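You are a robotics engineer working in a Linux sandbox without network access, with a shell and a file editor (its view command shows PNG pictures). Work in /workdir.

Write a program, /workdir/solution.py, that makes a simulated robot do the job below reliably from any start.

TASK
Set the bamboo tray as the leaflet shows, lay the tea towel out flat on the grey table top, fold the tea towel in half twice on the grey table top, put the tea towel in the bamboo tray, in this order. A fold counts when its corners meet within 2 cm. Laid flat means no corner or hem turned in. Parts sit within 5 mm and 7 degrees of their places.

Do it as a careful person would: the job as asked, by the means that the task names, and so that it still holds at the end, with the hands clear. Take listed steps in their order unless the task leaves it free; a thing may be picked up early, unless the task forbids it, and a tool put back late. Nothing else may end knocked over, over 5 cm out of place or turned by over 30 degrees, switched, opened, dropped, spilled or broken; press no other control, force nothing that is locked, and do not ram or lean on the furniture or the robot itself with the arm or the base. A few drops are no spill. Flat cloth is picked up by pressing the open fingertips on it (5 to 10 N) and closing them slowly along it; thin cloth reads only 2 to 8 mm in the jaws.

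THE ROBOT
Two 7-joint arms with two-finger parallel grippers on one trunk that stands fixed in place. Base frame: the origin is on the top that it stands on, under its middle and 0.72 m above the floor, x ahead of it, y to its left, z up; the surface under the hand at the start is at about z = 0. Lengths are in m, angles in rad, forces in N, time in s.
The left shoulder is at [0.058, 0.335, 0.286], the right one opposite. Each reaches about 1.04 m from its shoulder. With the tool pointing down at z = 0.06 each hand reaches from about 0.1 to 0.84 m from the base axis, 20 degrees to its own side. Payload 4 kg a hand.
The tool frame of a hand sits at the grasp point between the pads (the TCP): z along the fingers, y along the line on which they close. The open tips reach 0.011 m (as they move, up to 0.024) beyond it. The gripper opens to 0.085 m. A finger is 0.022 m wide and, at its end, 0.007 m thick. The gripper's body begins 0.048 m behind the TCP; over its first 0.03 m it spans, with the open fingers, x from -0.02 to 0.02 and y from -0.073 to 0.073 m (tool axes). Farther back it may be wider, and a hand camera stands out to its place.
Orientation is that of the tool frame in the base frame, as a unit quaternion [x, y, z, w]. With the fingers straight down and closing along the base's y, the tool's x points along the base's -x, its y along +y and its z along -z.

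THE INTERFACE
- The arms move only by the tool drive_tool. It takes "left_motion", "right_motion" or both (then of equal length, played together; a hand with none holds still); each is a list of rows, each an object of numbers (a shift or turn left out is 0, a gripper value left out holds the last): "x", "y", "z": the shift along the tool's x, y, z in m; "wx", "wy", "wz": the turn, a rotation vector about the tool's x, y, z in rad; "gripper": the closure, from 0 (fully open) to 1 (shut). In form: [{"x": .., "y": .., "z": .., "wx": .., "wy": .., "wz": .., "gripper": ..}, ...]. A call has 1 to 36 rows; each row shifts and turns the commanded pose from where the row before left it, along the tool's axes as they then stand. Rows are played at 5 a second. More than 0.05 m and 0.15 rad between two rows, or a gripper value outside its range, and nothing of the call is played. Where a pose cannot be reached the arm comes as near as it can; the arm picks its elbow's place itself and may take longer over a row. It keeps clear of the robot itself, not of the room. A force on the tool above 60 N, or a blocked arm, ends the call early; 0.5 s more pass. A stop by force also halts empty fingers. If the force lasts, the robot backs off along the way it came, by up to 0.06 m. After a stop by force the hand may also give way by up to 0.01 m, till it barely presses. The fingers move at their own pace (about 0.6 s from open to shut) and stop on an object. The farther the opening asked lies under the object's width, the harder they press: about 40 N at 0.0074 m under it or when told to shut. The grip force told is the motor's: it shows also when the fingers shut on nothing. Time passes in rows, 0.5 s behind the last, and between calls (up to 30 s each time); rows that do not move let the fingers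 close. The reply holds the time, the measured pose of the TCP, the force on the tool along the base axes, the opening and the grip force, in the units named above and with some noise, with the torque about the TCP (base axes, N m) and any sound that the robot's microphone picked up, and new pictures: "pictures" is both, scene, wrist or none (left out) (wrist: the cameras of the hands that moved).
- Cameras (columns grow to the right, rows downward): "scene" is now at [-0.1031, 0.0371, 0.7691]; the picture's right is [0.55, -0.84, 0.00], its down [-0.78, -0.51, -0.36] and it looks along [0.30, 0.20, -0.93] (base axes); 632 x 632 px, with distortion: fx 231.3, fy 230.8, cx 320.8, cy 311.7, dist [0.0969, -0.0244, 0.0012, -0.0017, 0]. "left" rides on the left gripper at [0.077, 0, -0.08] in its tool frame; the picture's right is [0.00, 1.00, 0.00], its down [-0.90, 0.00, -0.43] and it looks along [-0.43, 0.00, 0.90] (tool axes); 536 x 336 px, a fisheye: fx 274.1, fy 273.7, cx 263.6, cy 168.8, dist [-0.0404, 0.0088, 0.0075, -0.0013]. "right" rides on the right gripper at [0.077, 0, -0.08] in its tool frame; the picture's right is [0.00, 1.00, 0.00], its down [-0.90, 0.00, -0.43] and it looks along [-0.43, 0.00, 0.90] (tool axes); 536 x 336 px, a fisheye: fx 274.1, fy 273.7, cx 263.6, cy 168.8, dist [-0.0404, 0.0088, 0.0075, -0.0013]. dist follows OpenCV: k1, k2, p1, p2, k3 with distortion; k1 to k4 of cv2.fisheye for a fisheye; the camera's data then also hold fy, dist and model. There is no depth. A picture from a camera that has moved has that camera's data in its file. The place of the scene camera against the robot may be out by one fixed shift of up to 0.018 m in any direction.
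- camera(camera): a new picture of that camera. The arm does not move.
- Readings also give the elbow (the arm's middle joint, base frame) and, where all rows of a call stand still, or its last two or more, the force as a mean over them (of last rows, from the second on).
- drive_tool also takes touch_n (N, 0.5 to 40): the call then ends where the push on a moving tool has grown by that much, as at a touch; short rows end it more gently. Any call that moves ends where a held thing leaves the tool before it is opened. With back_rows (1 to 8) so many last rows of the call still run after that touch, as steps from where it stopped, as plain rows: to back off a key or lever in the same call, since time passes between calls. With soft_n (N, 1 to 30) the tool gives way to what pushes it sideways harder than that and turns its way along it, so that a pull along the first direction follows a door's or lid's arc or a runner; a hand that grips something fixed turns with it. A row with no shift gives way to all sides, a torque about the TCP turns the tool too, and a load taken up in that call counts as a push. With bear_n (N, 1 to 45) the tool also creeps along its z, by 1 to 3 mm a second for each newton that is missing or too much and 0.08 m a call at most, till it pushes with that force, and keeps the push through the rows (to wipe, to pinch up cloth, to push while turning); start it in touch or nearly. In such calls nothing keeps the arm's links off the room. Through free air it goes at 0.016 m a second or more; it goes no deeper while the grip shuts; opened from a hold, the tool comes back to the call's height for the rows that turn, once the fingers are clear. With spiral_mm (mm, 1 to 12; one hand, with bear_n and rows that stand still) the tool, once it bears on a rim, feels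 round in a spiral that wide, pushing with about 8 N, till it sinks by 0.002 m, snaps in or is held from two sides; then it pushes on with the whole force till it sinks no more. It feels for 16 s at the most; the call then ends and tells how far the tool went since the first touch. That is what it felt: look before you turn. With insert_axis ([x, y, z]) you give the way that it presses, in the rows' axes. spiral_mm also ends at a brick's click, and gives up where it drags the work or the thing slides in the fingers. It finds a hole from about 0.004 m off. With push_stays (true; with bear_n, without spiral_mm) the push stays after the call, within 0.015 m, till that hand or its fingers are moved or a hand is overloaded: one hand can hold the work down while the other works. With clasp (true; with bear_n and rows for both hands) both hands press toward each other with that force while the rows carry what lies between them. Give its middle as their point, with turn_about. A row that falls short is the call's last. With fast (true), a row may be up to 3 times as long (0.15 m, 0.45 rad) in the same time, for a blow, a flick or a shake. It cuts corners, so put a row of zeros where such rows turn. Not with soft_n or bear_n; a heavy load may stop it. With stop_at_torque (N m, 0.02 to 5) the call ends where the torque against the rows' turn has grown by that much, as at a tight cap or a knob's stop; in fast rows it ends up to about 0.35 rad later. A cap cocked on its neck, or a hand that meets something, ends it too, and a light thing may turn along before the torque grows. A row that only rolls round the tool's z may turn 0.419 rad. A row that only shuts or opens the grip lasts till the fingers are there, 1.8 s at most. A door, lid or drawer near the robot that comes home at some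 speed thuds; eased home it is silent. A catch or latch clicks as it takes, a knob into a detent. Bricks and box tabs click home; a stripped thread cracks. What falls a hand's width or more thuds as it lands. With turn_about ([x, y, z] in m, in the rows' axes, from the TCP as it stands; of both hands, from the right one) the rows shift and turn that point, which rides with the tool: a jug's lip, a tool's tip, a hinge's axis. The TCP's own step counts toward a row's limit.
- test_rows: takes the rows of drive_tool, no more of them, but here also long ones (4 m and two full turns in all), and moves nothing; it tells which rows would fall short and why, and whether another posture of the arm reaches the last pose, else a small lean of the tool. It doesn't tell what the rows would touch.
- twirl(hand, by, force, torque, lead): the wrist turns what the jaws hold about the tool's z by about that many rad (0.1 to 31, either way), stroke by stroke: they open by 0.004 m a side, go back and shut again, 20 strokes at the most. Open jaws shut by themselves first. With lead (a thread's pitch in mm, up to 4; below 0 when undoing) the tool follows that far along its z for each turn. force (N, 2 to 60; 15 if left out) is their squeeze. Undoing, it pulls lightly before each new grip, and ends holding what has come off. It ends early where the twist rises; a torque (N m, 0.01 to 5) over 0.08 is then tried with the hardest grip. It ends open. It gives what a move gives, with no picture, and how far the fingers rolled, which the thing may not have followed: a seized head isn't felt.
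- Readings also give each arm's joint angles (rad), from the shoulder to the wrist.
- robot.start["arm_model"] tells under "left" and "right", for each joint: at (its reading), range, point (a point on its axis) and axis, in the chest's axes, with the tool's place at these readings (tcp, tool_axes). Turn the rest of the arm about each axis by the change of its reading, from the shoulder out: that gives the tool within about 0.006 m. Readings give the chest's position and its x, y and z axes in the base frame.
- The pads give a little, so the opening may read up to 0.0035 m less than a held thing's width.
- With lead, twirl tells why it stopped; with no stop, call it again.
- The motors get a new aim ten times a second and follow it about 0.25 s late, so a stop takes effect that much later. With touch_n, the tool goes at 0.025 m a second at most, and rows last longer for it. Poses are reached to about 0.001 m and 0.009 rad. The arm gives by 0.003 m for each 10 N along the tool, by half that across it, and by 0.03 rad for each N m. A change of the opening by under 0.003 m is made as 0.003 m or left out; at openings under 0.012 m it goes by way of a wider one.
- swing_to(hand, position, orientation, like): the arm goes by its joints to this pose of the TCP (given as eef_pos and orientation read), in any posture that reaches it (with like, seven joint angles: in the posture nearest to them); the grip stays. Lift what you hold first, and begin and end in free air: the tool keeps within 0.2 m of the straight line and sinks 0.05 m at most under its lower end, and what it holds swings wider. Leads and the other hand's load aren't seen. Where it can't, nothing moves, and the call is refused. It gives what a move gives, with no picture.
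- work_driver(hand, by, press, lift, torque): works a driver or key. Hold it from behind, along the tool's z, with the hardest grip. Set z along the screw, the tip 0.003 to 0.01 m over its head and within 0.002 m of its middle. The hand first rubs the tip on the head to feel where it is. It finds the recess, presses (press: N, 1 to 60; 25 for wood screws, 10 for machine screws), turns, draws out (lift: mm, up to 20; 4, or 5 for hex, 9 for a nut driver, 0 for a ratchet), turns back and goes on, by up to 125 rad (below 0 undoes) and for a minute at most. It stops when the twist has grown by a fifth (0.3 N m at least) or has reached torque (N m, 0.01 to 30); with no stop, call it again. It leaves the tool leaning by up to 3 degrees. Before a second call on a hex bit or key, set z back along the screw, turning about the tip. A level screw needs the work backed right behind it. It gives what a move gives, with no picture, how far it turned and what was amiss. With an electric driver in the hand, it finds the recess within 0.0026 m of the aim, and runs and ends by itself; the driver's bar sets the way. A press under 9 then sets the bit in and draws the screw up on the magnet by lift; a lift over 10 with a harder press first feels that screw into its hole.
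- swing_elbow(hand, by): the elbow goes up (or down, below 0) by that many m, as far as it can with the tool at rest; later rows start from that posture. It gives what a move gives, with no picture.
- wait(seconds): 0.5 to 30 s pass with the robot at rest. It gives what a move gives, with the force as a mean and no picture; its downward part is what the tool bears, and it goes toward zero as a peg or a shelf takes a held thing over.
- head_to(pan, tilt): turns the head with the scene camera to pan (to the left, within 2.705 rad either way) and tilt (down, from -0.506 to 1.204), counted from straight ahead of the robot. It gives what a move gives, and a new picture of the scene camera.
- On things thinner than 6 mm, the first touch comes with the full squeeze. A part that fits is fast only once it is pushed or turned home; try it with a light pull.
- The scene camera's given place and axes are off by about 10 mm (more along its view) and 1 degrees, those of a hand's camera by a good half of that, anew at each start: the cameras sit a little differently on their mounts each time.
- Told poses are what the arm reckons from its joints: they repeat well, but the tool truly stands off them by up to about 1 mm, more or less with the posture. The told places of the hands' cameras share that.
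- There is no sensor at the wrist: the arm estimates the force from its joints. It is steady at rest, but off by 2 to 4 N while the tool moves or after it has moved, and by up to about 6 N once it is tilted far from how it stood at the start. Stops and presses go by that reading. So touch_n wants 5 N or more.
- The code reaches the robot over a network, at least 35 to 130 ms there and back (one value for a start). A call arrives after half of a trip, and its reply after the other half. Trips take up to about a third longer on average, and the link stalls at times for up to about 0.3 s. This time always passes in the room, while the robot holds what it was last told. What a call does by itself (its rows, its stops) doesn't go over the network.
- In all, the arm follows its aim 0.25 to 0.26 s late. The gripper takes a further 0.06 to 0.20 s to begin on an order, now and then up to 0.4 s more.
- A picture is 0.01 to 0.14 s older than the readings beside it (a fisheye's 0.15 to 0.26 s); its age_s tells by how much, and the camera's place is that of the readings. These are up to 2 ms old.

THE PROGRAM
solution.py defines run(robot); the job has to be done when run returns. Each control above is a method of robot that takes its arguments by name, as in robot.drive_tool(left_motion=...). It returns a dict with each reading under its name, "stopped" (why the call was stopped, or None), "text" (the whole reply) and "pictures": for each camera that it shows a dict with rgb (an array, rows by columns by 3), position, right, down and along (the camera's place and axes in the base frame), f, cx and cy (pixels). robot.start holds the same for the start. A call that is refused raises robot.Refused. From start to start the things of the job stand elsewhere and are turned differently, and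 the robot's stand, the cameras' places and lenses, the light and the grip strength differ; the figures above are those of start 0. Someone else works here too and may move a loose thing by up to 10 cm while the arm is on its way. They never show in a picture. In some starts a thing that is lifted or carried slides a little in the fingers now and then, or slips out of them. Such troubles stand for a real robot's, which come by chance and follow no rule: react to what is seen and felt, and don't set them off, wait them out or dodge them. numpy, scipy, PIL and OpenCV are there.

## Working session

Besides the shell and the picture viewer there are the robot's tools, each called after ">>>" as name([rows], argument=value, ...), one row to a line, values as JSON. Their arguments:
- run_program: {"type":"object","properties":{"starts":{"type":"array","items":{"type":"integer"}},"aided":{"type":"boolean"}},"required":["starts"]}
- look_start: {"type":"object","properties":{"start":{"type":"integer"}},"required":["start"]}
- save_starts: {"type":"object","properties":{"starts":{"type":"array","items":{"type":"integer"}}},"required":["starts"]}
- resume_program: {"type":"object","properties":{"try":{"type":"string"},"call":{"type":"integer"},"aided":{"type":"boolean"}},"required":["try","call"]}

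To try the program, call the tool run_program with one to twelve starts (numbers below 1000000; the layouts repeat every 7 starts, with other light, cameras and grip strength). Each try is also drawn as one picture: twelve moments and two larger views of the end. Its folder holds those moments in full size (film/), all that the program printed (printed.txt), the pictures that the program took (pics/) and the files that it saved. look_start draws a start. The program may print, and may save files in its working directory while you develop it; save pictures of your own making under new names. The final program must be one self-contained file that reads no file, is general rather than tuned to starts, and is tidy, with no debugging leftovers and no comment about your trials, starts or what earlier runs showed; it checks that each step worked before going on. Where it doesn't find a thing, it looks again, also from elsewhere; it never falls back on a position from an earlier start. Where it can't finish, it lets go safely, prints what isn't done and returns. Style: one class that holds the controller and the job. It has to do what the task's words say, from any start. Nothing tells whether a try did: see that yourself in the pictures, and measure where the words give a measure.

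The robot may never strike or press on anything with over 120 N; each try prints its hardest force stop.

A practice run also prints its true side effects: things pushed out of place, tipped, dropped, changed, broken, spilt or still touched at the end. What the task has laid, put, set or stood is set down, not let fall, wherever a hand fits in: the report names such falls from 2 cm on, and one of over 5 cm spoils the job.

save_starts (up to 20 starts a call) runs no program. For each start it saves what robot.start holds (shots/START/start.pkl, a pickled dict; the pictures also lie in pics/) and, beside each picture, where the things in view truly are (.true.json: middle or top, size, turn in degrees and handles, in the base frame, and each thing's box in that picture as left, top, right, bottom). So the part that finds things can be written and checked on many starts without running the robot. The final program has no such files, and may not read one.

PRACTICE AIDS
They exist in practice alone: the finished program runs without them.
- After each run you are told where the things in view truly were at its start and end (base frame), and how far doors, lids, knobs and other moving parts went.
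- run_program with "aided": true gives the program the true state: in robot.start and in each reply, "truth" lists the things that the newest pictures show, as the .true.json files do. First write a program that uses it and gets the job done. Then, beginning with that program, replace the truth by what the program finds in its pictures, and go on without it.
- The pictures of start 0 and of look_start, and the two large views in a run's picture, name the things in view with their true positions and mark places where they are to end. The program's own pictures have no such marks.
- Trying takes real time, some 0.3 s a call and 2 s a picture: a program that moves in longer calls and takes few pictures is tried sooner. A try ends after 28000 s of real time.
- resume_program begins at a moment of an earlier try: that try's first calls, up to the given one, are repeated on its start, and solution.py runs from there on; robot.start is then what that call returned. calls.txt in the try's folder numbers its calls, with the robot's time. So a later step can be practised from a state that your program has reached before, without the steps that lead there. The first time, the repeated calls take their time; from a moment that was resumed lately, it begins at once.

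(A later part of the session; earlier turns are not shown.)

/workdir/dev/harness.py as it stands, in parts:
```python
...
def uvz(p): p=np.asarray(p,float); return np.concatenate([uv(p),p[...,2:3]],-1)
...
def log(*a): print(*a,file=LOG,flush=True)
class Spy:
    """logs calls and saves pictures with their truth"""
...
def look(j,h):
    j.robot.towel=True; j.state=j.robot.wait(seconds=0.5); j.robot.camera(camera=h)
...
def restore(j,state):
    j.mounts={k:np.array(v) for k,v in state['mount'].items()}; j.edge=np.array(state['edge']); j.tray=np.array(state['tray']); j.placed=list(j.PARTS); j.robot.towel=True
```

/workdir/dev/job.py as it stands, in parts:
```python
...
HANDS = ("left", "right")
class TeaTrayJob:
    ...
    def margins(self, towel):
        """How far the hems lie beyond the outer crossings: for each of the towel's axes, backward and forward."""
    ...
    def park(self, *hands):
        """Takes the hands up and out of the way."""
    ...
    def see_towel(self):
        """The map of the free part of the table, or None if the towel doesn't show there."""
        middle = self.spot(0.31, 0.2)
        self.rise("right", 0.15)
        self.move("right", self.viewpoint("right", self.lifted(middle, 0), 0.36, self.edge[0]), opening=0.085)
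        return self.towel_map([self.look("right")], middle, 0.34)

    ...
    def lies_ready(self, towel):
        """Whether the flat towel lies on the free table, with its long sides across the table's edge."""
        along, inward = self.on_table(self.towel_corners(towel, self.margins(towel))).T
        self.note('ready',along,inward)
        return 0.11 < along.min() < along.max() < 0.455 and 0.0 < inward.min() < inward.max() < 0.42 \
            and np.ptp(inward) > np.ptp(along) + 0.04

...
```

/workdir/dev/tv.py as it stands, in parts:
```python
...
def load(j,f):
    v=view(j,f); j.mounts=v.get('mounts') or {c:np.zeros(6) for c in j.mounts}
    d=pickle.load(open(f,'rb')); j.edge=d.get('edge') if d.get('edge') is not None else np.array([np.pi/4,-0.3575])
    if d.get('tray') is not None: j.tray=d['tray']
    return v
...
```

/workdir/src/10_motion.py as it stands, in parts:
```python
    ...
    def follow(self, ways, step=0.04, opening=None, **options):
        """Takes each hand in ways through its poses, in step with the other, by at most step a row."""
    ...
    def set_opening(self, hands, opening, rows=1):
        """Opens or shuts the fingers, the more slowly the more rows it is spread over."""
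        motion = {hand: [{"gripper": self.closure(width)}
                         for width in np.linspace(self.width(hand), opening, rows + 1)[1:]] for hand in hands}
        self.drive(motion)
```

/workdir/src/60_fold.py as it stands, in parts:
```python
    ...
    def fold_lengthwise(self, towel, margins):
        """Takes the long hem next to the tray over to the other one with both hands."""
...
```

```bash
cd /workdir; cat src/60_fold.py src/80_job.py dev/harness.py dev/e25.py dev/e26.py mk.sh
```

```text
    # ------------------------------------------------------------------ folding the towel

    def drawn_along(self, towel, points, across):
        """Where these points of the flat towel are now that the pinches have drawn it toward the hands."""
        before, after = [], []
        for hand in HANDS:
            tcp = self.here(hand)[:2]
            close = self.towel_map([self.look(hand)], tcp, 0.16)
            for dot in [] if close is None else close["dots"]:
                old = towel["dots"][np.linalg.norm(dot - 0.012 * across - towel["dots"], axis=1).argmin()]
                if (tcp - dot) @ across > 0.03 and np.linalg.norm(dot - tcp) < 0.14:
                    before.append(old)
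                    after.append(dot)
        self.note('drawn',self.on_table(after)-self.on_table(before))
        middle = np.mean(before, 0)

        def moved(places, shift):
            return middle + shift[:2] + self.turned(places - middle, shift[2])

        fit = least_squares(lambda shift: (moved(before, shift) - after).ravel(), np.zeros(3), loss="cauchy", f_scale=0.002)
        return moved(points, fit.x)

    def fold_lengthwise(self, towel, margins):
        """Takes the long hem next to the tray over to the other one with both hands."""
        corners, (across, lengthwise) = self.towel_corners(towel, margins), self.towel_axes(towel)
        ends = {"left": (1, -lengthwise), "right": (0, lengthwise)}
        if not self.pinch({hand: self.pose(corners[1, end] + 0.018 * inward - self.INSET * across, 0, self.bearing(inward))
                           for hand, (end, inward) in ends.items()}):
            return False
        corners, ways = self.drawn_along(towel, corners, across), {}
        self.note('corners',self.on_table(corners))
        for hand, (end, inward) in ends.items():
            start, line = self.here(hand), corners[0, end] - corners[1, end]
            way = line * (1 - 2 * (start[:2] - corners[1, end]) @ line / (line @ line))
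            ways[hand] = [self.reachable(hand, self.pose(start[:2] + part * way, z, start[3], lean * across))
                          for part, z, lean in ((0.1, 0.06, 0), (0.3, 0.11, 0), (0.5, 0.13, 0.1), (0.75, 0.108, 0.22),
                                                (0.93, 0.062, 0.31), (1, 0.034, 0.31))]
        self.follow(ways, step=0.02)
        if self.DEBUG: self.look('left'); self.look('right')
        self.set_opening(HANDS, 0.025, rows=2)
        if self.DEBUG: self.look('left'); self.look('right')
        self.let_go(HANDS, 0.025)
        if self.DEBUG: self.look('left'); self.look('right')
        return True

    def tipped(self, point, z, way, lean):
        """A pose for the right hand, tipped by lean degrees along the way, with the fingers closing along it."""
        return self.pose(point, z, self.bearing(way) - np.pi / 2, np.radians(lean) * way)

    def grip_overhang(self, point, way, opening):
        """Grips all layers where the towel stands out over the table's edge at this point."""
        self.rise("right", 0.12)
        self.move("right", self.tipped(point - 0.075 * way, 0.12, way, 45), self.tipped(point - 0.05 * way, 0.012, way, 78),
                  opening=opening)
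        self.move("right", self.tipped(point, 0.0065, way, 78), step=0.015)
        self.set_opening(["right"], 0, rows=3)
        if self.has_cloth("right"):
            return True
        self.let_go(["right"], opening)
        self.move("right", self.tipped(point - 0.075 * way, 0.12, way, 45))
        return False

    def at_edge(self, point, way, inward):
        """The point, moved along the way till it is so far in from the table's edge."""
        return point + way * (inward - self.on_table(point)[1]) / (way @ self.heading(self.edge[0] + np.pi / 2))

    def fold_crosswise(self, strip, margins):
        """Draws the strip's end a little over the table's edge, grips it there and takes it to the other end."""
        (across, lengthwise), low, high = self.towel_bounds(strip)
        end = (low[0] + high[0]) / 2 * across + low[1] * lengthwise
        yaw = self.bearing(-lengthwise)
        self.slide(self.pose(end + 0.06 * lengthwise, 0, yaw),
                   [self.pose(self.at_edge(end, lengthwise, -self.OVERHANG) + 0.06 * lengthwise, 0, yaw)], 4)
        strip = self.see_towel()
        (across, lengthwise), low, high = self.towel_bounds(strip)
        near, far = self.towel_corners(strip, margins)[0]
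        start = self.at_edge(near + 0.05 * across, lengthwise, -self.OVERHANG - 0.002)
        goal = far + 0.046 * across - 0.033 * lengthwise
        self.note('cross',self.on_table(near),self.on_table(far),self.on_table(start),self.on_table(goal),high-low)
        if not self.grip_overhang(start, lengthwise, 0.045):
            return False
        self.move("right", *(self.tipped(start + part * (goal - start), z, lengthwise, lean) for part, z, lean in (
            (0.05, 0.05, 60), (0.23, 0.13, 40), (0.6, 0.18, 15), (0.87, 0.135, 0), (0.95, 0.075, 0), (1, 0.036, 0))),
            step=0.02)
        self.let_go(["right"])
        return True

    def stow(self, packet):
        """Turns the packet's open end over the table's edge, grips it there and draws it into the tray's recess."""
        axes, low, high = self.towel_bounds(packet)
        middle, inward = (low + high) / 2 @ axes, self.heading(self.edge[0] + np.pi / 2)
        goal = self.spot(0.27, (high - low)[1] / 2 - self.OVERHANG)
        self.slide(self.pose(middle, 0, self.bearing(-axes[1])),
                   [self.pose((middle + goal) / 2, 0, self.edge[0]), self.pose(goal + 0.03 * inward, 0, self.bearing(inward)),
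                    self.pose(goal, 0, self.bearing(inward))], 4)
        (across, lengthwise), low, high = self.towel_bounds(self.see_towel())
        start = self.at_edge((high[0] - 0.048) * across + low[1] * lengthwise, lengthwise, -self.OVERHANG - 0.002)
        self.note('stow',self.on_table(low[1]*lengthwise+high[0]*across),high-low)
        if not self.grip_overhang(start, lengthwise, 0.065):
            return False
        way = self.heading(self.tray[2])
        line = [(0.135, 0.23, 65), (0.125, 0.175, 65), (0.065, 0.16, 65), (-0.015, 0.105, 62), (-0.045, 0.07, 55),
                (-0.07, 0.04, 45)]
        line = [self.tipped(self.on_tray(self.RECESS + [x, -0.015]), z, way, lean) for x, z, lean in line]
        self.move("right", self.tipped(start + 0.015 * lengthwise, 0.08, lengthwise, 70),
                  self.tipped(start + 0.085 * lengthwise, 0.19, lengthwise, 65),
                  self.tipped(self.on_tray(self.RECESS - [0.185, 0.03]), 0.23, (way + lengthwise) / np.linalg.norm(way + lengthwise), 65),
                  line[0])
        self.move("right", *line[1:], step=0.02)
        self.let_go(["right"], 0.025)
        return True

    # ------------------------------------------------------------------ the job

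    def survey(self):
        """Finds the table's edge and the tray, and calibrates both hand cameras on the tray."""
        view = self.look("scene")
        if not (self.spot_tray(view) and self.spot_edge(view)):
            raise RuntimeError("the tray or the table's edge was not found")
        self.move("left", self.raised(self.here("left"), 0.05), self.reachable("left", self.over(0.82, 0.36, 0.34)))
        self.calibrate("right", [(-0.1, 0.02, 0.18, -1.6), (0.04, 0.12, 0.13, -0.8), (-0.09, 0.12, 0.13, 0),
                                 (0.02, 0.1, 0.13, 0.9), (-0.14, 0.18, 0.2, 1.7)])
        self.move("right", self.over(0.02, -0.08, 0.3, -45))
        self.calibrate("left", [(0.0, 0.0, 0.18, 1.7), (0.08, 0.11, 0.11, 1.0), (-0.02, 0.11, 0.11, 0),
                                (0.12, 0.04, 0.16, -1.2), (-0.06, 0.11, 0.11, -2.2), (-0.14, 0.08, 0.18, -3.0)])
        self.note('CAL',self.tray,self.mounts['left'],self.mounts['right'])

    def set_tray(self):
        self.search_parts("cup", self.spot(0.3, 0.14))
        for name in self.PARTS:
            self.set_part(name)

    def clear_table(self):
        """Measures the table's edge and slides the empty board out of the way; gives where it lay."""
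        self.move("left", self.raised(self.here("left"), 0.05), self.reachable("left", self.over(0.75, 0.33, 0.3)))
        views = [self.look_at("right", self.lifted(self.spot(along, 0.08), 0), 0.22, self.edge[0] + 1.5) for along in (0.2, 0.4)]
        if not self.fit_edge(views):
            raise RuntimeError("the table's edge could not be measured")
        board = self.find_board(self.spot(0.28, 0.14))
        self.note('edge',self.edge,board)
        self.move_board(board, np.r_[self.spot(-0.01, 0.125), self.edge[0]])
        return board

import pickle, time
U=np.array([1,1])/2**.5; V=np.array([-1,1])/2**.5
def uv(p): p=np.asarray(p,float); return np.stack([p[...,:2]@U,p[...,:2]@V],-1)
def uvz(p): p=np.asarray(p,float); return np.concatenate([uv(p),p[...,2:3]],-1)
def xy(u,v): return u*U+v*V
def Y(a): return np.radians(a+45)
def P(u,v,z,yaw,lean=0,toward=0): return TeaTrayJob.pose(xy(u,v),z,Y(yaw),np.radians(lean)*TeaTrayJob.heading(Y(toward)))
def r3(a,n=3): return np.round(np.asarray(a,float),n).tolist()
LOG=open('log.txt','w')
def log(*a): print(*a,file=LOG,flush=True)
class Spy:
    """logs calls and saves pictures with their truth"""
    def __init__(s,robot):
        s._r=robot; s.Refused=robot.Refused; s.n=0; s.truth={t['name']:t for t in robot.start.get('truth',[])}; s.last=robot.start
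        s.start=dict(robot.start); s.start.setdefault('arm_model',ARM); s.job=None; s.t0=time.time()
        pickle.dump(s.start,open('start.pkl','wb'))
    def __getattr__(s,name):
        f=getattr(s._r,name)
        def g(**k):
            s.n+=1
            try: r=f(**k)
            except s.Refused as e: log(s.n,name,'REFUSED',e); raise
            if r.get('pictures'):
                s.truth={t['name']:t for t in r.get('truth',[])}
                for c,pic in r['pictures'].items():
                    pickle.dump(dict(pic=pic,cam=c,truth=r.get('truth'),state={k:v for k,v in s.last.items() if k not in('pictures','truth','arm_model','text')},mount={k:v.copy() for k,v in s.job.mounts.items()},edge=s.job.edge,tray=s.job.tray),open(f'p{s.n:04d}_{c}.pkl','wb'))
                t=s.truth.get('tea towel')
                log(s.n,name,k.get('camera'),*(['towel',r3(uvz(t['own_corners'])),t['lies_open'],t['top_z']] if t and s.towel else []))
            if 'left_eef_pos' in r and name!='test_rows':
                s.last=r
                hs=[h for h in HANDS if h+'_motion' in k or k.get('hand')==h]
                if name!='camera':
                  log(s.n,name,'t%.0f/%.0f'%(r['time_s'],time.time()-s.t0),{a:b for a,b in k.items() if 'motion' not in a and a not in('position','orientation','like','hand')} or '',
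                    *[f"{h[0]}{r3(uvz(r[h+'_eef_pos']),4)} w{r[h+'_width']} F{r[h+'_wrist_force']} q{r3(r[h+'_joint angles'],1)}" for h in hs],(r['stopped'] or '')[:150],
                    *[l[:140] for l in r['text'].split('\n') if ('sound' in l or 'short' in l or 'heard' in l or 'spiral' in l)])
            return r
        return g
    towel=False
ARM={'left': {'at': [-0.3831, 0.41539, 0.44942, 1.47061, -0.18186, 1.29748, -2.29197], 'range': [[-3.05433, 3.05433], [-2.19911, 2.19911], [-3.05433, 3.05433], [0.03491, 2.53073], [-3.05433, 3.05433], [-2.04204, 2.04204], [-3.05433, 3.05433]], 'point': [[0.06, 0.33, -0.1283], [0.058, 0.335, 0.0], [0.1343, 0.3726, 0.1925], [0.2176, 0.4, 0.3839], [0.3547, 0.5462, 0.3265], [0.4223, 0.6226, 0.2979], [0.4222, 0.6226, 0.1304]], 'axis': [[0.0, 0.0, -1.0], [-0.3738, 0.9275, 0.0], [0.3743, 0.1508, 0.915], [-0.7054, 0.6868, 0.1753], [0.6364, 0.7226, -0.2701], [-0.7502, 0.6612, 0.0013], [-0.0011, 0.0007, -1.0]], 'slides': [False, False, False, False, False, False, False], 'tcp': [0.4221, 0.6227, -0.0116], 'tool_axes': [[-1.0, 0.0012, 0.0011], [0.0012, 1.0, 0.0007], [-0.0011, 0.0007, -1.0]]}, 'right': {'at': [0.89989, 0.48293, 0.01361, 1.36886, -0.00628, 1.2877, 2.25531], 'range': [[-3.05433, 3.05433], [-2.19911, 2.19911], [-3.05433, 3.05433], [0.03491, 2.53073], [-3.05433, 3.05433], [-2.04204, 2.04204], [-3.05433, 3.05433]], 'point': [[0.06, -0.33, -0.1283], [0.0642, -0.3333, 0.0], [0.1299, -0.2608, 0.1864], [0.1857, -0.1803, 0.3726], [0.3075, -0.0211, 0.3148], [0.3717, 0.0578, 0.2855], [0.3718, 0.0582, 0.118]], 'axis': [[0.0, 0.0, 1.0], [-0.7832, 0.6217, 0.0], [-0.2887, -0.3637, -0.8857], [-0.7757, 0.6311, -0.0063], [-0.6078, -0.7442, 0.2772], [-0.7746, 0.6325, -0.0003], [-0.0017, -0.0016, 1.0]], 'slides': [False, False, False, False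, False, False, False], 'tcp': [0.3721, 0.0584, -0.024], 'tool_axes': [[-1.0, 0.0002, -0.0017], [0.0002, 1.0, 0.0016], [0.0017, 0.0016, -1.0]]}}
def tw(r,cam='scene'):
    r.towel=True; r.camera(camera=cam); t=r.truth.get('tea towel')
    return None if t is None else np.array(t['own_corners'])
def look(j,h):
    j.robot.towel=True; j.state=j.robot.wait(seconds=0.5); j.robot.camera(camera=h)
def pinch(j,ps,op=0.04,force=7):
    j.follow({h:[np.r_[p[:2],0.07,p[3:]],np.r_[p[:2],0.034,p[3:]]] for h,p in ps.items()},opening=op)
    for h,p in ps.items():
        j.move(h,np.r_[p[:2],0.01,p[3:]],step=0.004,touch_n=5)
        j.drive({h:[dict(gripper=float(g)) for g in np.linspace(j.closure(op),1,6)[1:]]+[{}]},bear_n=force)
def cp(j,h,c,i,k,m,along=0.02,inw=0.015,flip=False):
    """pinch pose at corner i, hem toward k, other hem toward m"""
    a=c[k,:2]-c[i,:2]; a/=np.linalg.norm(a); b=np.array([-a[1],a[0]]); b*=np.sign(b@(c[m,:2]-c[i,:2]))
    yaw=j.bearing(a if a@U>0 else -a)
    return j.reachable(h,j.pose(c[i,:2]+along*a+inw*b,0.025,yaw))
def hp(j,h,corner,a,body,along=0.02,inw=0.013,pref=0):
    """pinch pose: corner, hem direction a, a point on the body side"""
    a=a[:2]/np.linalg.norm(a[:2]); b=np.array([-a[1],a[0]]); b*=np.sign(b@(body[:2]-corner[:2]))
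    yaw=j.bearing(a)+(np.pi if h=='left' else 0)*0+pref
    return j.reachable(h,j.pose(corner[:2]+along*a+inw*b,0.025,yaw))
def lay(j,drop,vend,uc=0.305,travel=None):
    L,R=HANDS; r=j.robot; a,b=j.here(L),j.here(R); d=a[:2]-b[:2]; span=np.linalg.norm(d); rot=j.wrap(Y(0)-j.bearing(d))
    yl,yr=a[3]+rot,b[3]+rot; v0=vend-(travel or drop+0.06)
    def at(v,z,span): return {L:j.reachable(L,j.pose(xy(uc+span/2,v),z,yl)),R:j.reachable(R,j.pose(xy(uc-span/2,v),z,yr))}
    def go(ps,**k): return j.follow({h:[p[h] for p in ps] for h in HANDS},**k)
    go([{L:j.raised(a,0.08),R:j.raised(b,0.08)},at(v0,drop+0.04,span-0.01)])
    go([at(v0,drop+0.04,span+0.1)],step=0.002,touch_n=5)
    span=np.linalg.norm(j.here(L)[:2]-j.here(R)[:2])-0.006; log('span',span); tw(r)
    go([at(v0+0.03,drop+0.01,span),at(v0+0.3*(vend-v0),0.85*drop,span),at(v0+0.7*(vend-v0),0.4*drop,span),at(vend,0.034,span)],step=0.03)
    tw(r); j.set_opening([L,R],0.04)
    j.follow({L:[j.raised(j.here(L),0.06),P(0.55,-0.08,0.25,0)],R:[j.raised(j.here(R),0.06),P(0.3,-0.13,0.3,0)]},opening=0.085)
    look(j,R); return tw(r)
def pinch2(j,ps,op=0.024,force=8):
    j.follow({h:[np.r_[p[:2],0.07,p[3:]],np.r_[p[:2],0.036,p[3:]]] for h,p in ps.items()},opening=op)
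    j.follow({h:[np.r_[p[:2],0.029,p[3:]]] for h,p in ps.items()},step=0.004,touch_n=5)
    j.drive({h:[{},{},{}]+[dict(gripper=float(g)) for g in np.linspace(j.closure(op),1,5)[1:]]+[{}] for h in ps},bear_n=force)
    if min(j.width(h) for h in ps)<0.0006: raise SystemExit('missed')
def tc(j,h):
    look(j,h); return np.array(j.robot.truth['tea towel']['own_corners'])
def fold(j,ends,H,lean,zend=0.034):
    S={h:j.here(h) for h in ends}; ways={}
    for h,e in ends.items():
        s=S[h]; d=e-s[:2]; n=d/np.linalg.norm(d)
        ways[h]=[j.reachable(h,j.pose(s[:2]+d*t,zend+H*z,s[3],-n*np.radians(lean)*k)) for t,z,k in [(0.1,0.25,0),(0.3,0.8,0),(0.5,1,0.3),(0.75,0.75,0.7),(0.93,0.3,1),(1,0,1)]]
    j.follow(ways,step=0.02); tw(j.robot)
    j.set_opening(list(ends),0.025,2)
    j.follow({h:[j.here(h)+np.r_[-0.045*j.tool_axes(j.here(h))[:,2],0,0,0]] for h in ends},step=0.02)
def lay3(j,drop,end,way,travel):
    """lays along table yaw `way`, the hands' middle ending at end (u,v)"""
    L,R=HANDS; r=j.robot; a,b=j.here(L),j.here(R); d=a[:2]-b[:2]; span=np.linalg.norm(d)
    n=j.heading(Y(way)); t=j.heading(Y(90 if way==0 else 0)); rot=j.wrap(j.bearing(t)-j.bearing(d)); yl,yr=a[3]+rot,b[3]+rot; e=xy(*end)
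    def at(k,z,span): c=e-n*travel*(1-k); return {L:j.reachable(L,j.pose(c+t*span/2,z,yl)),R:j.reachable(R,j.pose(c-t*span/2,z,yr))}
    def go(ps,**k): return j.follow({h:[p[h] for p in ps] for h in HANDS},**k)
    go([{L:j.raised(a,0.08),R:j.raised(b,0.08)},at(0.4,drop+0.04,span-0.01),at(0,drop+0.04,span-0.01)])
    go([at(0,drop+0.04,span+0.1)],step=0.002,touch_n=5)
    span=np.linalg.norm(j.here(L)[:2]-j.here(R)[:2])-0.006; log('span',span); tw(r)
    go([at(0.1,drop+0.01,span),at(0.3,0.85*drop,span),at(0.5,0.63*drop,span),at(0.7,0.4*drop,span),at(1,0.034,span)],step=0.03)
    j.set_opening([L,R],0.04)
    j.follow({h:[j.raised(j.here(h),0.08)] for h in HANDS})
    return tw(r)
def restore(j,state):
    j.mounts={k:np.array(v) for k,v in state['mount'].items()}; j.edge=np.array(state['edge']); j.tray=np.array(state['tray']); j.placed=list(j.PARTS); j.robot.towel=True
def run(robot):
    r=Spy(robot); j=r.job=TeaTrayJob(r); L='left'; R='right'
    j.survey(); j.set_tray(); home=j.clear_table(); r.towel=True; log('NOTE TRAYDONE',r.n)
    t=j.spread_towel(); m=j.margins(t); log('NOTE FLAT',r.n,r3(m))
    if not j.fold_lengthwise(t,m): return
    j.park(L); t=j.see_towel(); log('NOTE FOLD1',r.n); m[0]=m[0,::-1]
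    if not j.fold_crosswise(t,m): return
    t=j.see_towel(); log('NOTE FOLD2',r.n)
    if not j.stow(t): return
    j.rise(R,0.2); j.look_at(R,j.lifted(j.on_tray(j.RECESS),0),0.25,j.tray[2]-1.5); log('NOTE STOWED',r.n)
    j.move_board(j.find_board(j.spot(0,0.125)),home); j.park(R)
STATE= {'mount': {'left': [0.00234, 0.00269, -0.02414, 0.00217, -0.00187, 0.00837], 'right': [-0.00224, -0.00642, 0.00014, -0.00047, 0.00091, -0.00216], 'scene': [0.0, 0.0, 0.0, 0.0, 0.0, 0.0]}, 'edge': [0.78094, -0.35862], 'tray': [0.55987, 0.33883, 0.78469]}
def run(robot):
    r=Spy(robot); j=r.job=TeaTrayJob(r); restore(j,STATE); j.DEBUG=True
    t=j.see_towel(); m=j.margins(t); j.lies_ready(t); j.fold_lengthwise(t,m); j.park('left'); j.see_towel()
#!/bin/bash
# mk.sh [experiment.py]: builds solution.py from src (with the dev harness if an experiment is given)
cd /workdir
cat src/[0-8]*.py > dev/job.py
if [ -n "$1" ]; then cat dev/job.py dev/harness.py "$1" > solution.py; else cat dev/job.py src/9*.py > solution.py; fi
python3 -m py_compile solution.py && date
```

```bash
cd /workdir; cat src/30_tray.py src/35_rings.py src/40_board.py
```

```text
    # ------------------------------------------------------------------ the tray

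    def on_tray(self, points, tray=None):
        tray = self.tray if tray is None else tray
        return tray[:2] + self.turned(points, tray[2])

    def spot_tray(self, view):
        """Finds the tray roughly by its colour, and its end with the wells by their shade."""
        points = self.grid(np.array([0.45, 0.2]), 0.65, 0.003)
        warmth = self.warmth(self.sample(view, self.lifted(points, 0.012)))
        tray = self.best_rectangle(warmth - np.nanpercentile(warmth, 30) > 0.15, points, self.TRAY)
        if tray is None:
            return False

        def likeness(candidate):
            if self.tray is not None:
                return np.cos(candidate[2] - self.tray[2])
            return sum(self.ring_scores([view], self.on_tray(well, candidate), 0.012, self.BLOCK, [radius])[1].max()
                       for well, radius in zip(self.WELLS, self.WELL_RADII))

        self.tray = max((tray, tray + [0, 0, np.pi]), key=likeness)
        return True

    def tray_edges(self, view, reach, wells):
        """Edges of the tray's outline and of the given wells: tray points, normals, camera rays and weights."""
        position, axes = self.camera_frame(view)
        eye = self.turned(position[:2] - self.tray[:2], -self.tray[2])
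        features = []
        for normal in self.heading(np.arange(4) * np.pi / 2):
            side = normal * self.TRAY + np.outer(np.linspace(-0.9, 0.9, 25), self.turned(normal, np.pi / 2) * self.TRAY)
            top = np.where(side[:, 1] > 0.07, self.BLOCK, self.RIM) * ((eye - side) @ normal < 0)
            features.append((side, top, np.tile(normal, (25, 1)), lambda colours: -self.warmth(colours), 0.15))
        circle = self.heading(np.arange(40) * np.pi / 20)
        for well in wells:
            features.append((self.WELLS[well] + self.WELL_RADII[well] * circle, self.BLOCK, circle, self.brightness, 1))
        edges = []
        for points, z, normals, shade, weight in features:
            found, clear = self.edge_points(view, shade, self.lifted(self.on_tray(points), z),
                                            self.turned(normals, self.tray[2]), reach)
            weights = weight / np.linalg.norm(found - position, axis=1)
            edges.append(np.column_stack([self.lifted(points, z), normals, (found - position) @ axes, weights])[clear])
        return np.split(np.vstack(edges), [3, 5, 8], axis=1)

    def fit_tray(self, views, wells, calibrate=False):
        """Fits the tray's place, and if asked the camera's mount, to its edges; False if they don't agree."""
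        camera = views[0]["camera"]

        def misses(values, edges):
            parts = []
            for view, (points, normals, rays, weights) in zip(views, edges):
                position, axes = self.camera_frame(view, values[3:] if calibrate else None)
                rays = rays @ axes.T
                found = position[:2] + rays[:, :2] * (points[:, 2:] - position[2]) / rays[:, 2:]
                offsets = self.turned(found - values[:2], -values[2]) - points[:, :2]
                parts.append((offsets * normals).sum(1) * weights[:, 0])
            return np.concatenate(parts + [0.05 * values[3:]])

        for reach in (0.025, 0.012, 0.006, 0.004, 0.003):
            edges = [self.tray_edges(view, reach, wells if reach < 0.01 else ()) for view in views]
            if sum(len(points) for points, *_ in edges) < 25 * len(views):
                return False
            fit = least_squares(misses, np.r_[self.tray, self.mounts[camera] if calibrate else []], args=(edges,),
                                loss="soft_l1", f_scale=reach / 5)
            self.tray = fit.x[:3]
            if calibrate:
                self.mounts[camera] = fit.x[3:]
        return np.median(np.abs(fit.fun)) < 0.003

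    def calibrate(self, hand, sights):
        """Finds how the hand's camera sits on its mount, from views of the empty wells."""
        for _ in range(3):
            self.swing(hand, self.viewpoint(hand, self.lifted(self.tray[:2], 0), 0.28, self.tray[2] - 0.3))
            if self.spot_tray(self.look(hand)):
                views = [self.look_at(hand, self.lifted(self.on_tray(target), self.BLOCK), distance, self.tray[2] + yaw)
                         for *target, distance, yaw in sights]
                if self.fit_tray(views, range(4), calibrate=True):
                    return
            self.mounts[hand] = np.zeros(6)
            self.spot_tray(self.look("scene"))
        raise RuntimeError("the tray's wells could not be measured")

    def find_tray(self, wells=()):
        """Finds the tray anew from above."""
        for distance, turn in ((0.22, -1.2), (0.32, -0.3), (0.32, 1.0), (0.32, -2.0)):
            view = self.look_at("left", self.lifted(self.on_tray([0, 0.02]), 0), distance, self.edge[0] + turn)
            if self.spot_tray(view) and self.fit_tray([view], wells):
                return
        raise RuntimeError("the tray was not found")

    # ------------------------------------------------------------------ round parts

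    def ring_scores(self, views, centre, reach, z, radii, tint=None):
        """Points round the centre, and for each how well circles about it at height z follow edges in all views."""
        pitch = 0.001
        margin = round(max(radii) / pitch) + 4
        points = self.grid(centre, reach + margin * pitch, pitch)
        offsets = self.grid(np.zeros(2), margin * pitch, pitch)
        ring = sum(np.exp(-0.5 * ((np.linalg.norm(offsets, axis=-1) - radius) / (0.8 * pitch)) ** 2) for radius in radii)
        ring = (ring / ring.sum()).astype(np.float32)
        kernels = np.moveaxis(self.heading(2 * self.bearing(offsets)), -1, 0).astype(np.float32) * ring
        total, seen = 0, 0
        for view in views:
            colours = np.log(self.sample(view, self.lifted(points, z)) + 15)
            if tint is not None:
                colours = (colours @ np.float32(tint))[..., None]
            gx, gy = (ndimage.gaussian_filter(colours, (0.8, 0.8, 0), order=order) for order in ((0, 1, 0), (1, 0, 0)))
            energy = (gx * gx + gy * gy).sum(-1)
            strongest = ndimage.maximum_filter(np.nan_to_num(energy), 5)
            weight = 1 / (strongest + 0.03 * np.sqrt(strongest) + 1e-6)
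            for part, kernel in zip((gx * gx - gy * gy, 2 * gx * gy), kernels):
                total = total + cv2.filter2D(np.nan_to_num(part.sum(-1) * weight), -1, kernel)
            seen = seen + cv2.filter2D(np.isfinite(energy).astype(np.float32), -1, ring)
        inner = np.s_[margin:-margin, margin:-margin]
        return points[inner], (total / np.maximum(seen, 0.6 * len(views)))[inner]

    @staticmethod
    def peak(points, scores):
        """The place and the height of the highest score."""
        top = points.reshape(-1, 2)[scores.argmax()]
        weights = np.maximum(scores - 0.8 * scores.max(), 0) * (np.linalg.norm(points - top, axis=-1) < 0.003) + 1e-12
        return np.average(points, (0, 1), np.dstack([weights] * 2)), scores.max()

    def part_scores(self, views, name, foot, reach):
        part = self.PARTS[name]
        return self.ring_scores(views, foot, reach, foot[2] + part["rim"], part["rings"], part.get("tint"))

    def part_near(self, views, name, foot, reach=0.008):
        """Where the part's foot stands if that is close to the given place, else None."""
        place, score = self.peak(*self.part_scores(views, name, foot, reach))
        self.note('near',name,place-foot[:2],score)
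        return np.r_[place, foot[2]] if score > 0.22 and np.abs(place - foot[:2]).max() < reach - 0.002 else None

    def seat_of(self, name):
        part = self.PARTS[name]
        return np.r_[self.on_tray(self.WELLS[part["well"]]), part["seat"]]

    def free_wells(self):
        return [well for well in range(4) if all(self.PARTS[name]["well"] != well for name in self.placed)]

    def standing(self):
        """The foot of each part that is known to stand somewhere."""
        return {**self.loose, **{name: self.seat_of(name) for name in self.placed}}

    def find_parts(self, target, wanted):
        """Looks round the target from three sides for the parts that are not yet placed, the plainest first."""
        yaw = self.bearing(target - self.foot("left"))
        views = [self.look_at("left", self.lifted(target, 0.03), 0.24, yaw + turn) for turn in (1.4, 0, -1.4)]
        self.loose = {}
        for name in ("lid", "timer", "cup", "bowl", "jar", "infuser"):
            if name in self.placed:
                continue
            finds = []
            for z in (0.0, self.FLOOR):
                points, scores = self.part_scores(views, name, self.lifted(target, z), 0.2)
                for other, foot in self.standing().items():
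                    apart = self.PARTS[name]["rings"][0] + self.PARTS[other]["rings"][0] - 0.012
                    scores[np.linalg.norm(points - foot[:2], axis=-1) < apart] = 0
                place, score = self.peak(points, scores)
                finds.append((score, *place, z))
            self.note('find',name,*max(finds))
            if max(finds)[0] > 0.25:
                self.loose[name] = np.array(max(finds)[1:])
        return wanted in self.loose

    def search_parts(self, wanted, last_seen):
        """Finds the part: near where it was last seen, else anywhere on the free table."""
        others = [self.spot(along, inward) for along, inward in ((0.3, 0.14), (0.55, 0.2), (0.2, 0.3), (0.45, 0.3))]
        if not any(self.find_parts(target[:2], wanted) for target in [last_seen] + others):
            raise RuntimeError(f"the {wanted} was not found standing on the table")

    def hand_points(self, pose, width):
        """Points on the fingers, the gripper's body and its camera."""
        gap, tip = width / 2, self.tip_reach(width)
        slices = [(0.011, gap, tip), (0.011, gap + 0.007, tip), (0.011, gap + 0.016, tip - 0.038),
                  (0.02, 0.6 * gap + 0.042, -0.042), (0.02, 0.073, -0.05), (0.035, 0.035, -0.05), (0.035, 0, -0.05)]
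        points = [[x, y, z] for half, out, z in slices for x in (-half, 0, half) for y in (-out, out)]
        points += [[x, y, -0.065] for x in (0.055, 0.08, 0.1) for y in (-0.022, 0, 0.022)]
        return pose[:3] + np.array(points) @ self.tool_axes(pose).T

    def clearance(self, points, but=()):
        """The least gap between the points and the tray's rim or a standing part."""
        inside = np.abs(self.turned(points[:, :2] - self.tray[:2], -self.tray[2])) - self.TRAY
        gaps = [np.maximum(np.abs(inside.max(1) + 0.005) - 0.005, points[:, 2] - self.RIM)]
        for name, foot in self.standing().items():
            if name not in but:
                part = self.PARTS[name]
                gaps.append(np.maximum(np.linalg.norm(points[:, :2] - foot[:2], axis=1) - part["rings"][0],
                                       points[:, 2] - foot[2] - part["height"]))
        return np.min(gaps)

    def roomy_yaw(self, tcp, width, liked, but=()):
        """The yaw near the liked one that leaves the left hand the most room at this place."""
        def merit(turn):
            pose = self.pose(tcp, tcp[2], liked + turn)
            twist = abs(self.wrap(pose[3] - self.outward("left", pose)))
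            return min(self.clearance(self.hand_points(pose, width), but), 0.012) - 0.002 * abs(turn) - (twist > 2.7)

        return liked + max(np.radians(np.arange(-180, 180, 10)), key=merit)

    def carrying_height(self, start, end):
        """How high a carried part's foot has to be to pass from start to end."""
        way = np.linspace(start[:2], end[:2], 40)
        tops = [foot[2] + self.PARTS[other]["height"] for other, foot in self.standing().items()
                if np.linalg.norm(way - foot[:2], axis=1).min() < self.PARTS[other]["rings"][0] + 0.05]
        return max(tops + [self.RIM]) + 0.02

    def rise(self, hand, z):
        pose = self.here(hand)
        self.move(hand, self.reachable(hand, self.pose(pose, max(z, pose[2]), pose[3], pose[4:])), step=0.03)

    def pick_part(self, name):
        """Grips the part where it stands; gives its foot's place in the tool's axes, or None if it isn't held."""
        part, foot = self.PARTS[name], self.loose.pop(name)
        opening = min(0.085, part["grip"] + 0.024)
        above = part["height"] - part["depth"] + self.tip_reach(part["grip"])
        yaw = self.roomy_yaw(foot + above * UP, opening, self.tray[2] - 0.5)
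        hover = self.pose(foot[:2] - 0.012 * self.heading(yaw), max(0.11, foot[2] + part["height"] + 0.055), yaw)
        self.rise("left", 0.15)
        self.move("left", self.pose(hover, 0.15, yaw), hover, opening=opening)
        foot = self.part_near([self.look("left")], name, foot)
        if foot is None:
            return None
        self.move("left", self.pose(foot, hover[2] - 0.012, yaw))
        if not self.move("left", self.pose(foot, foot[2] + above, yaw), step=0.005, touch_n=7):
            return None
        self.set_opening(["left"], 0, rows=4)
        if not self.holds(name):
            self.set_opening(["left"], opening, rows=2)
            return None
        pose = self.here("left")
        return (foot - pose[:3]) @ self.tool_axes(pose) * [1, 0, 1]

    def holds(self, name):
        return abs(self.width("left") - self.PARTS[name]["grip"]) < 0.004

    def carry(self, held, yaw, *feet, **options):
        """Takes the foot of the held part through these places."""
        axes = self.tool_axes(self.pose((0, 0), 0, yaw))
        return self.move("left", *(np.r_[foot - axes @ held, yaw, 0, 0] for foot in feet), **options)

    def lower(self, held, yaw, foot):
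        """Lowers the held part toward this place till it touches; gives how far above the place that was."""
        self.carry(held, yaw, foot - 0.006 * UP, step=0.002, touch_n=5)
        return self.here("left")[2] - held[2] - foot[2]

    def mouth_for(self, view, name):
        """The middle of the well or vessel that takes the part, if it shows where it is expected."""
        part, seat = self.PARTS[name], self.seat_of(name)
        if "into" in part:
            foot = self.part_near([view], part["into"], self.seat_of(part["into"]))
            return None if foot is None else foot + self.PARTS[part["into"]]["height"] * UP
        place, score = self.peak(*self.ring_scores([view], seat, 0.008, self.BLOCK, [self.WELL_RADII[part["well"]]]))
        self.note('well',name,place-seat[:2],score)
        return np.r_[place, self.BLOCK] if score > 0.3 and np.abs(place - seat[:2]).max() < 0.006 else None

    def place_part(self, name, held):
        """Carries the held part to its seat and lets it go there; failing that, sets it down in the tray."""
        part = self.PARTS[name]
        below = [other for other in self.placed if self.PARTS[other]["well"] == part["well"]]
        top = max([self.RIM] + [self.PARTS[other]["seat"] + self.PARTS[other]["height"] for other in below])
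        for _ in range(3):
            seat = self.seat_of(name)
            yaw = self.roomy_yaw(seat + held[2] * UP, part["grip"] + 0.02, self.tray[2], below)
            beside = self.on_tray(self.WELLS[part["well"]] - [0.01, 0.085])
            high = max(self.carrying_height(self.here("left"), beside), top + 0.02)
            self.rise("left", high + held[2])
            self.carry(held, yaw, self.lifted(beside, high), self.lifted(beside, top + 0.02), step=0.03)
            mouth = self.mouth_for(self.look("left"), name)
            if mouth is not None or not self.holds(name):
                break
            self.find_tray()
        if mouth is not None and self.holds(name):
            self.carry(held, yaw, self.lifted(mouth[:2], top + 0.02), mouth + 0.014 * UP, step=0.02)
            allowed = min(0.55 * (mouth[2] - seat[2]), 0.008)
            short = self.lower(held, yaw, self.lifted(mouth[:2], seat[2]))
            self.note('short',name,short)
            if allowed < short < mouth[2] - seat[2] + 0.006 and self.holds(name):
                self.drive({"left": [{}, {}]}, bear_n=8, spiral_mm=3)
                short = self.here("left")[2] - held[2] - seat[2]
                self.note('short',name,short,self.state['stopped'])
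            if not -0.004 < short < allowed and self.holds(name):
                self.set_aside(held, yaw, top)
        self.set_opening(["left"], part["grip"] + 0.02, rows=3)

    def set_aside(self, held, yaw, top):
        """Sets the held part down in the tray's recess, from where it can be gripped anew."""
        self.rise("left", top + 0.03 + held[2])
        self.find_tray()
        spot = self.lifted(self.on_tray(self.RECESS), self.FLOOR)
        self.carry(held, yaw, spot + 0.12 * UP, spot + 0.03 * UP)
        self.lower(held, yaw, spot)

    def is_seated(self, name):
        """Looks at the part from close above, and at the tray from afar."""
        part, seat, yaw = self.PARTS[name], self.seat_of(name), self.here("left")[3]
        high = max(0.135, seat[2] + part["height"] + 0.06)
        self.rise("left", high)
        for turn in (0, 1.5):
            facing = yaw - turn * np.sign(self.wrap(yaw - self.outward("left", self.here("left"))))
            self.move("left", self.pose(seat[:2] - 0.012 * self.heading(facing), high, facing), opening=0.085)
            view = self.look("left")
            self.find_tray([well for well in self.free_wells() if well != part["well"]])
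            seat = self.seat_of(name)
            foot = self.part_near([view], name, seat)
            if foot is not None and np.linalg.norm(foot - seat) < 0.0045:
                return True
        return False

    def set_part(self, name):
        last_seen = self.spot(0.3, 0.14)
        for _ in range(6):
            if name not in self.loose:
                self.rise("left", 0.18)
                self.search_parts(name, last_seen)
            last_seen = self.loose[name]
            held = self.pick_part(name)
            if held is not None:
                self.place_part(name, held)
                last_seen = self.here("left")
                if self.is_seated(name):
                    self.placed.append(name)
                    return
        raise RuntimeError(f"the {name} could not be set in its place")

    def note(self, *a):
        log('NOTE', *[x if isinstance(x, str) else r3(x, 4) for x in a])

    # ------------------------------------------------------------------ the parts board

    def slide(self, start, way, force):
        """Sets the right hand's open fingertips on something flat and takes it along through the way's poses."""
        self.move("right", self.raised(start, 0.1), self.raised(start, 0.04), opening=0.085)
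        self.move("right", start, step=0.004, touch_n=5)
        self.drive({"right": [{}, {}]}, bear_n=force)
        z = self.here("right")[2]
        self.move("right", *(self.pose(pose, z, pose[3]) for pose in way), step=0.02, bear_n=force)
        self.rise("right", 0.07)

    def find_board(self, expected):
        """The middle and turn of the empty board, which is darker and browner than the table."""
        for distance, turn in ((0.25, -1.4), (0.33, -0.6), (0.33, 0.6)):
            target = self.spot(max(self.on_table(expected)[0], 0.12), 0.14)
            view = self.look_at("right", self.lifted(target, 0), distance, self.edge[0] + turn)
            points = self.grid(target, 0.36, 0.002)
            colours = self.sample(view, self.lifted(points, self.FLOOR))
            warmth = self.warmth(colours) - self.warmth(self.table_colour(view))
            board = self.best_rectangle((warmth > 0.045) & (warmth < 0.16), points, self.BOARD)
            if board is not None:
                return np.r_[board[:2], self.edge[0] + self.wrap(2 * (board[2] - self.edge[0])) / 2]
        raise RuntimeError("the parts board was not found")

    def move_board(self, board, goal):
        """Slides the board to the goal (x, y, yaw), by its end that is farther from the robot."""
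        for _ in range(3):
            start, end = (self.pose(place[:2] + 0.07 * self.heading(place[2]), 0, place[2]) for place in (board, goal))
            self.slide(start, [end], 12)
            board = self.find_board(goal)
            self.note('board',board,goal)
            if np.linalg.norm(board[:2] - goal[:2]) < 0.02 and abs(board[2] - goal[2]) < 0.2:
                return
        raise RuntimeError("the parts board could not be slid")
```

```bash
cd /workdir; for f in dev/fl.sh dev/ts.py dev/tz.py dev/raw.py dev/tv.py dev/st.py dev/notes.sh; do echo "## $f"; cat $f; done; ls; ls tries 2>/dev/null | tail -20; df -h . | tail -1
```

```text
## dev/fl.sh
#!/bin/bash
# fl.sh run_start from-pattern [grep]: compact log
sed -n "/$2/,\$p" /workdir/runs/$1/log.txt | grep -v " wait " | grep -E "${3:-.}" | sed 's/drive_tool//; s/camera right towel//; s/NOTE //; s/stopped in row \([0-9]*\) (\([a-z]*\) hand): the force on the tool.*/touch\1/; s, q\[[^]]*\],,g; s/0\.\([0-9]\)/.\1/g' | tr -d ",'" | cut -c1-${W:-190}
## dev/ts.py
# ts.py cols run...: overview pictures of the towel with detections and chosen grips
import sys; sys.path.insert(0,'/workdir/dev')
from tv import *
cols=int(sys.argv[1]); res=float(os.environ.get('RES',0.0016)); ims=[]
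for R in sys.argv[2:]:
    R='/workdir/runs/'+R; j=job(R); j.note=lambda *a:None; row=[]
    lines=open(R+'/log.txt').read().split('\n')
    for f in sorted(glob.glob(R+'/p0*right.pkl')):
        v=load(j,f); t=v['truth'].get('tea towel'); n=int(f.split('/')[-1][1:5])
        if not t or abs(v['pose'][2]-0.36)>0.01 or abs(uv(v['pose'])[0]-0.35)>0.02: continue
        k=[i for i,l in enumerate(lines) if l.startswith(f'{n} camera')][0]
        g=[l for l in lines[k+1:k+4] if l.startswith('NOTE grips')]
        def extra(im,px,tm):
            if g:
                a=eval('['+g[0].split(' ',2)[2].replace(', ',',').replace(' ',',')+']'); m=j.spot(*a[1]); d=j.heading(np.radians(a[2])+j.edge[0])*a[3]/2
                cv2.circle(im,px(m+d),7,(255,0,255),2); cv2.circle(im,px(m-d),7,(0,255,255),2)
            cv2.putText(im,f"{R[-7:]} {n} {t['lies_open']} z{t['top_z']}",(2,12),0,0.45,(0,0,0),1)
        row.append(draw(j,v,H=0.245,m=(0.3,-0.14),res=res,extra=extra)[0])
    if len(sys.argv)>3:
        row=row[int(os.environ.get('FROM',0)):][:cols]; row+= [np.zeros((int(round(0.245/res))*2+1,)*2+(3,),np.uint8)]*(cols-len(row))
    ims+=row
mont(ims,cols)
## dev/tz.py
# tz.py cols H res file[:u,v]...: plain top views, centred on the towel
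import sys; sys.path.insert(0,'/workdir/dev')
from tv import *
cols,H,res=int(sys.argv[1]),float(sys.argv[2]),float(sys.argv[3]); ims=[]; j=job('/workdir/runs/032_start4')
for a in sys.argv[4:]:
    r,n,*m=a.split(':'); f=glob.glob(f'/workdir/runs/{r}/p{int(n):04d}_*.pkl')[0]; v=load(j,f); t=v['truth'].get('tea towel'); c=np.array(t['own_corners'])
    m=np.array(eval(m[0])) if m else uv(j.towel_map([v],c.mean(0),0.3)['dots'].mean(0)); g=j.grid(m,H,res)[::-1]
    im=bgr(j.sample(v,j.lifted(g[...,:1]*U+g[...,1:]*V,0.005))); im=(im*(150/max(60,j.table_colour(v).mean()))).clip(0,255).astype(np.uint8)
    for k,p in enumerate(uv(c)):
        q=(int((p[0]-m[0]+H)/res),int((m[1]+H-p[1])/res)); cv2.circle(im,q,2,(0,160,0),-1); cv2.putText(im,str(k),q,0,0.4,(0,130,0),1)
    cv2.putText(im,a[4:20],(2,12),0,0.45,(0,0,0),1); ims.append(im)
mont(ims,cols)
## dev/raw.py
# raw.py cols scale run n n ...: raw pictures
import sys,glob,pickle,cv2,numpy as np
cols,sc,R=int(sys.argv[1]),float(sys.argv[2]),sys.argv[3]; ims=[]
for n in sys.argv[4:]:
    if ':' in n: R,n=n.split(':')
    f=glob.glob(f'/workdir/runs/{R}/p{int(n):04d}_*.pkl')[0]; d=pickle.load(open(f,'rb')); im=d['pic']['rgb'][...,::-1]
    if d['cam']=='scene': im=cv2.resize(im[175:385,190:525],(536,336),interpolation=cv2.INTER_CUBIC)
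    im=cv2.resize(im,None,fx=sc,fy=sc,interpolation=cv2.INTER_AREA); cv2.putText(im,f.split('/')[-1][:-4],(4,14),0,0.5,(0,255,255),1); ims.append(im)
while len(ims)%cols: ims.append(ims[0]*0)
cv2.imwrite('/workdir/v/a.png',np.vstack([np.hstack(ims[i:i+cols]) for i in range(0,len(ims),cols)]))
## dev/tv.py
import sys,os; sys.path.insert(0,'/workdir/dev')
from off import *
def draw(j,v,H=0.23,m=None,res=0.001,extra=None):
    t=v['truth'].get('tea towel'); c=None if t is None else np.array(t['own_corners'])
    if m is None: m=uv(c).mean(0)
    g=j.grid(np.array(m),H,res)[::-1]
    im=bgr(j.sample(v,j.lifted(g[...,:1]*U+g[...,1:]*V,0.003)))
    im=(im*(170/max(60,j.table_colour(v).mean()))).clip(0,255).astype(np.uint8)
    px=lambda p:(int(round((uv(p)[0]-m[0]+H)/res)),int(round((m[1]+H-uv(p)[1])/res)))
    tm=j.towel_map([v],xy(*m),H+0.06)
    if tm is not None:
        for o in j.outlines(tm['area']):
            pts=tm['points'][o[:,0,1],o[:,0,0]]; cv2.polylines(im,[np.array([px(p) for p in pts])],True,(0,200,200),1)
        for d,w,l,h in zip(tm['dots'],tm['ways'],tm['lengths'],tm['hems']):
            cv2.circle(im,px(d),5 if h.sum()>1 else 1,(255,0,0) if h.sum()>1 else (0,0,0),-1)
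            for k in range(4):
                if h[k]: cv2.line(im,px(d),px(d+w[k]*l[k]),(255,0,0),2)
    if c is not None:
        for k,p in enumerate(c): cv2.circle(im,px(p),2,(0,160,0),-1); cv2.putText(im,str(k),px(p),0,0.5,(0,160,0),2)
    if extra: extra(im,px,tm)
    return im,tm
def load(j,f):
    v=view(j,f); j.mounts=v.get('mounts') or {c:np.zeros(6) for c in j.mounts}
    d=pickle.load(open(f,'rb')); j.edge=d.get('edge') if d.get('edge') is not None else np.array([np.pi/4,-0.3575])
    if d.get('tray') is not None: j.tray=d['tray']
    return v
if __name__=='__main__':
    j=job('runs/032_start4'); ims=[]
    for f in sys.argv[2:]:
        t0=time.time(); im,tm=draw(j,load(j,f),H=0.21,res=0.0011); ims.append(im); print(f,None if tm is None else (len(tm['dots']),tm['hems'].sum()),round(time.time()-t0,2))
    mont(ims,int(sys.argv[1]))
## dev/st.py
# st.py RUN [call]: prints the job's state at the newest picture up to that call
import sys,glob,pickle,numpy as np
fs=sorted(glob.glob('/workdir/runs/'+sys.argv[1]+'/p0*.pkl')); d=pickle.load(open(fs[-1],'rb'))
print('STATE=',dict(mount={k:np.round(v,5).tolist() for k,v in d['mount'].items()},edge=np.round(d['edge'],5).tolist(),tray=np.round(d['tray'],5).tolist()))
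## dev/notes.sh
#!/bin/bash
# notes.sh run [pattern]
cd /workdir; date; for d in runs/$1_start*; do echo "== $d"; grep -E "${2:-NOTE|REFUSED|reach}" $d/log.txt | sed 's/NOTE //; s, q\[[^]]*\],,g; s/drive_tool//' | cut -c1-200 | tr '\n' ';' | tr -d ','; echo; done
__pycache__
dev
mk.sh
pics
runs
shots
solution.py
src
start0
v
/dev/vda        252G  3.0G   79G   4% /
```

```bash
cd /workdir; cat >> dev/harness.py <<'E'
def rep(j,tag):
    t=j.robot.truth.get('tea towel')
    if not t: log('NOTE REP',tag,'unseen'); return
    c=uvz(t['own_corners']); d=lambda a,b:np.linalg.norm(c[a]-c[b])
    near=[(a,b) for a in range(4) for b in range(a+1,4) if d(a,b)<0.09]
    s=' '.join(f"{a}{b}:{(c[a]-c[b])[0]*1e3*np.sign(c[a,2]-c[b,2]):.0f},{(c[a]-c[b])[1]*1e3*np.sign(c[a,2]-c[b,2]):.0f}|{d(a,b)*1e3:.0f}" for a,b in near)
    log('NOTE REP',tag,j.robot.n,s,'z',np.round(c[:,2]*1e3).astype(int).tolist(),t['lies_open'],t['top_z'])
E
python3 - <<'E'
import re
p='/workdir/src/60_fold.py'; s=open(p).read()
a=s.index("        self.follow(ways, step=0.02)\n        if self.DEBUG"); b=s.index("        return True\n\n    def tipped")
s=s[:a]+'''        self.follow(ways, step=0.02)
        self.set_opening(HANDS, 0.02, rows=2)
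        if self.DEBUG: self.look('left'); self.look('right')
        self.follow({hand: [way[-1] + np.r_[-ahead * across, up, 0, 0, 0] for ahead, up in ((0.005, -0.002), (0.04, -0.002), (0.055, 0.04))]
                     for hand, way in ways.items()}, step=0.01)
        if self.DEBUG: self.look('left'); self.look('right')
'''+s[b:]
open(p,'w').write(s)
E
cat > dev/mkres.py <<'E'
# mkres.py body.py: experiment that restores the state of whichever known run it is resumed in
import sys,glob,pickle,numpy as np
S={}
for R in sorted(glob.glob('/workdir/runs/*_start*')):
    if R.split('/')[-1] not in open('/workdir/dev/resumes.txt').read().split(): continue
    fs=sorted(glob.glob(R+'/p0*.pkl')); d=pickle.load(open(fs[-1],'rb'))
    sc=[f for f in fs if 'scene' in f][0]; key=round(float(pickle.load(open(sc,'rb'))['pic']['f']),3)
    S[key]=dict(mount={k:np.round(v,5).tolist() for k,v in d['mount'].items()},edge=None if d['edge'] is None else np.round(d['edge'],5).tolist(),tray=np.round(d['tray'],5).tolist())
print('STATES=',S)
print('''def begin(robot):
    r=Spy(robot); j=r.job=TeaTrayJob(r); f=round(float(robot.camera(camera='scene')['pictures']['scene']['f']),3); restore(j,STATES[f]); return r,j''')
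print(open(sys.argv[1]).read())
E
echo "032_start4 035_start14 035_start15 035_start16 035_start17 035_start18 035_start19 035_start20" > dev/resumes.txt
cat > mkr.sh <<'E'
#!/bin/bash
cd /workdir; cat > dev/body.py; python3 dev/mkres.py dev/body.py > dev/exp.py && ./mk.sh dev/exp.py
E
chmod +x mkr.sh
./mkr.sh <<'E'
def run(robot):
    r,j=begin(robot); j.DEBUG=True
    t=j.see_towel(); m=j.margins(t); j.lies_ready(t); j.fold_lengthwise(t,m); j.park('left'); j.see_towel(); rep(j,'fold1')
E
head -c 600 dev/exp.py; python3 -c "
exec(open('/workdir/dev/exp.py').readline()); print(list(STATES))"
```

```text
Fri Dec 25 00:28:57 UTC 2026
STATES= {236.3: {'mount': {'left': [-0.00333, -0.00366, 0.01457, 0.00786, 0.01564, -0.00142], 'right': [-0.0052, 0.00362, -0.00934, -0.00336, 0.00188, 0.00168], 'scene': [0.0, 0.0, 0.0, 0.0, 0.0, 0.0]}, 'edge': [0.78481, -0.36046], 'tray': [0.55889, 0.33926, 0.79232]}, 232.3: {'mount': {'left': [-0.00419, 0.00294, -0.00123, 0.0001, -0.0062, 4e-05], 'right': [0.00145, 0.00133, 0.01296, -0.00478, 0.00163, 0.00964], 'scene': [0.0, 0.0, 0.0, 0.0, 0.0, 0.0]}, 'edge': [0.80285, -0.365], 'tray': [0.56056, 0.33953, 0.79233]}, 235.3: {'mount': {'left': [0.00294, -0.00299, 0.00462, 0.00058, 0.01354, 0.0[236.3, 232.3, 235.3, 235.0, 228.1, 230.7, 232.1, 234.6]
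```

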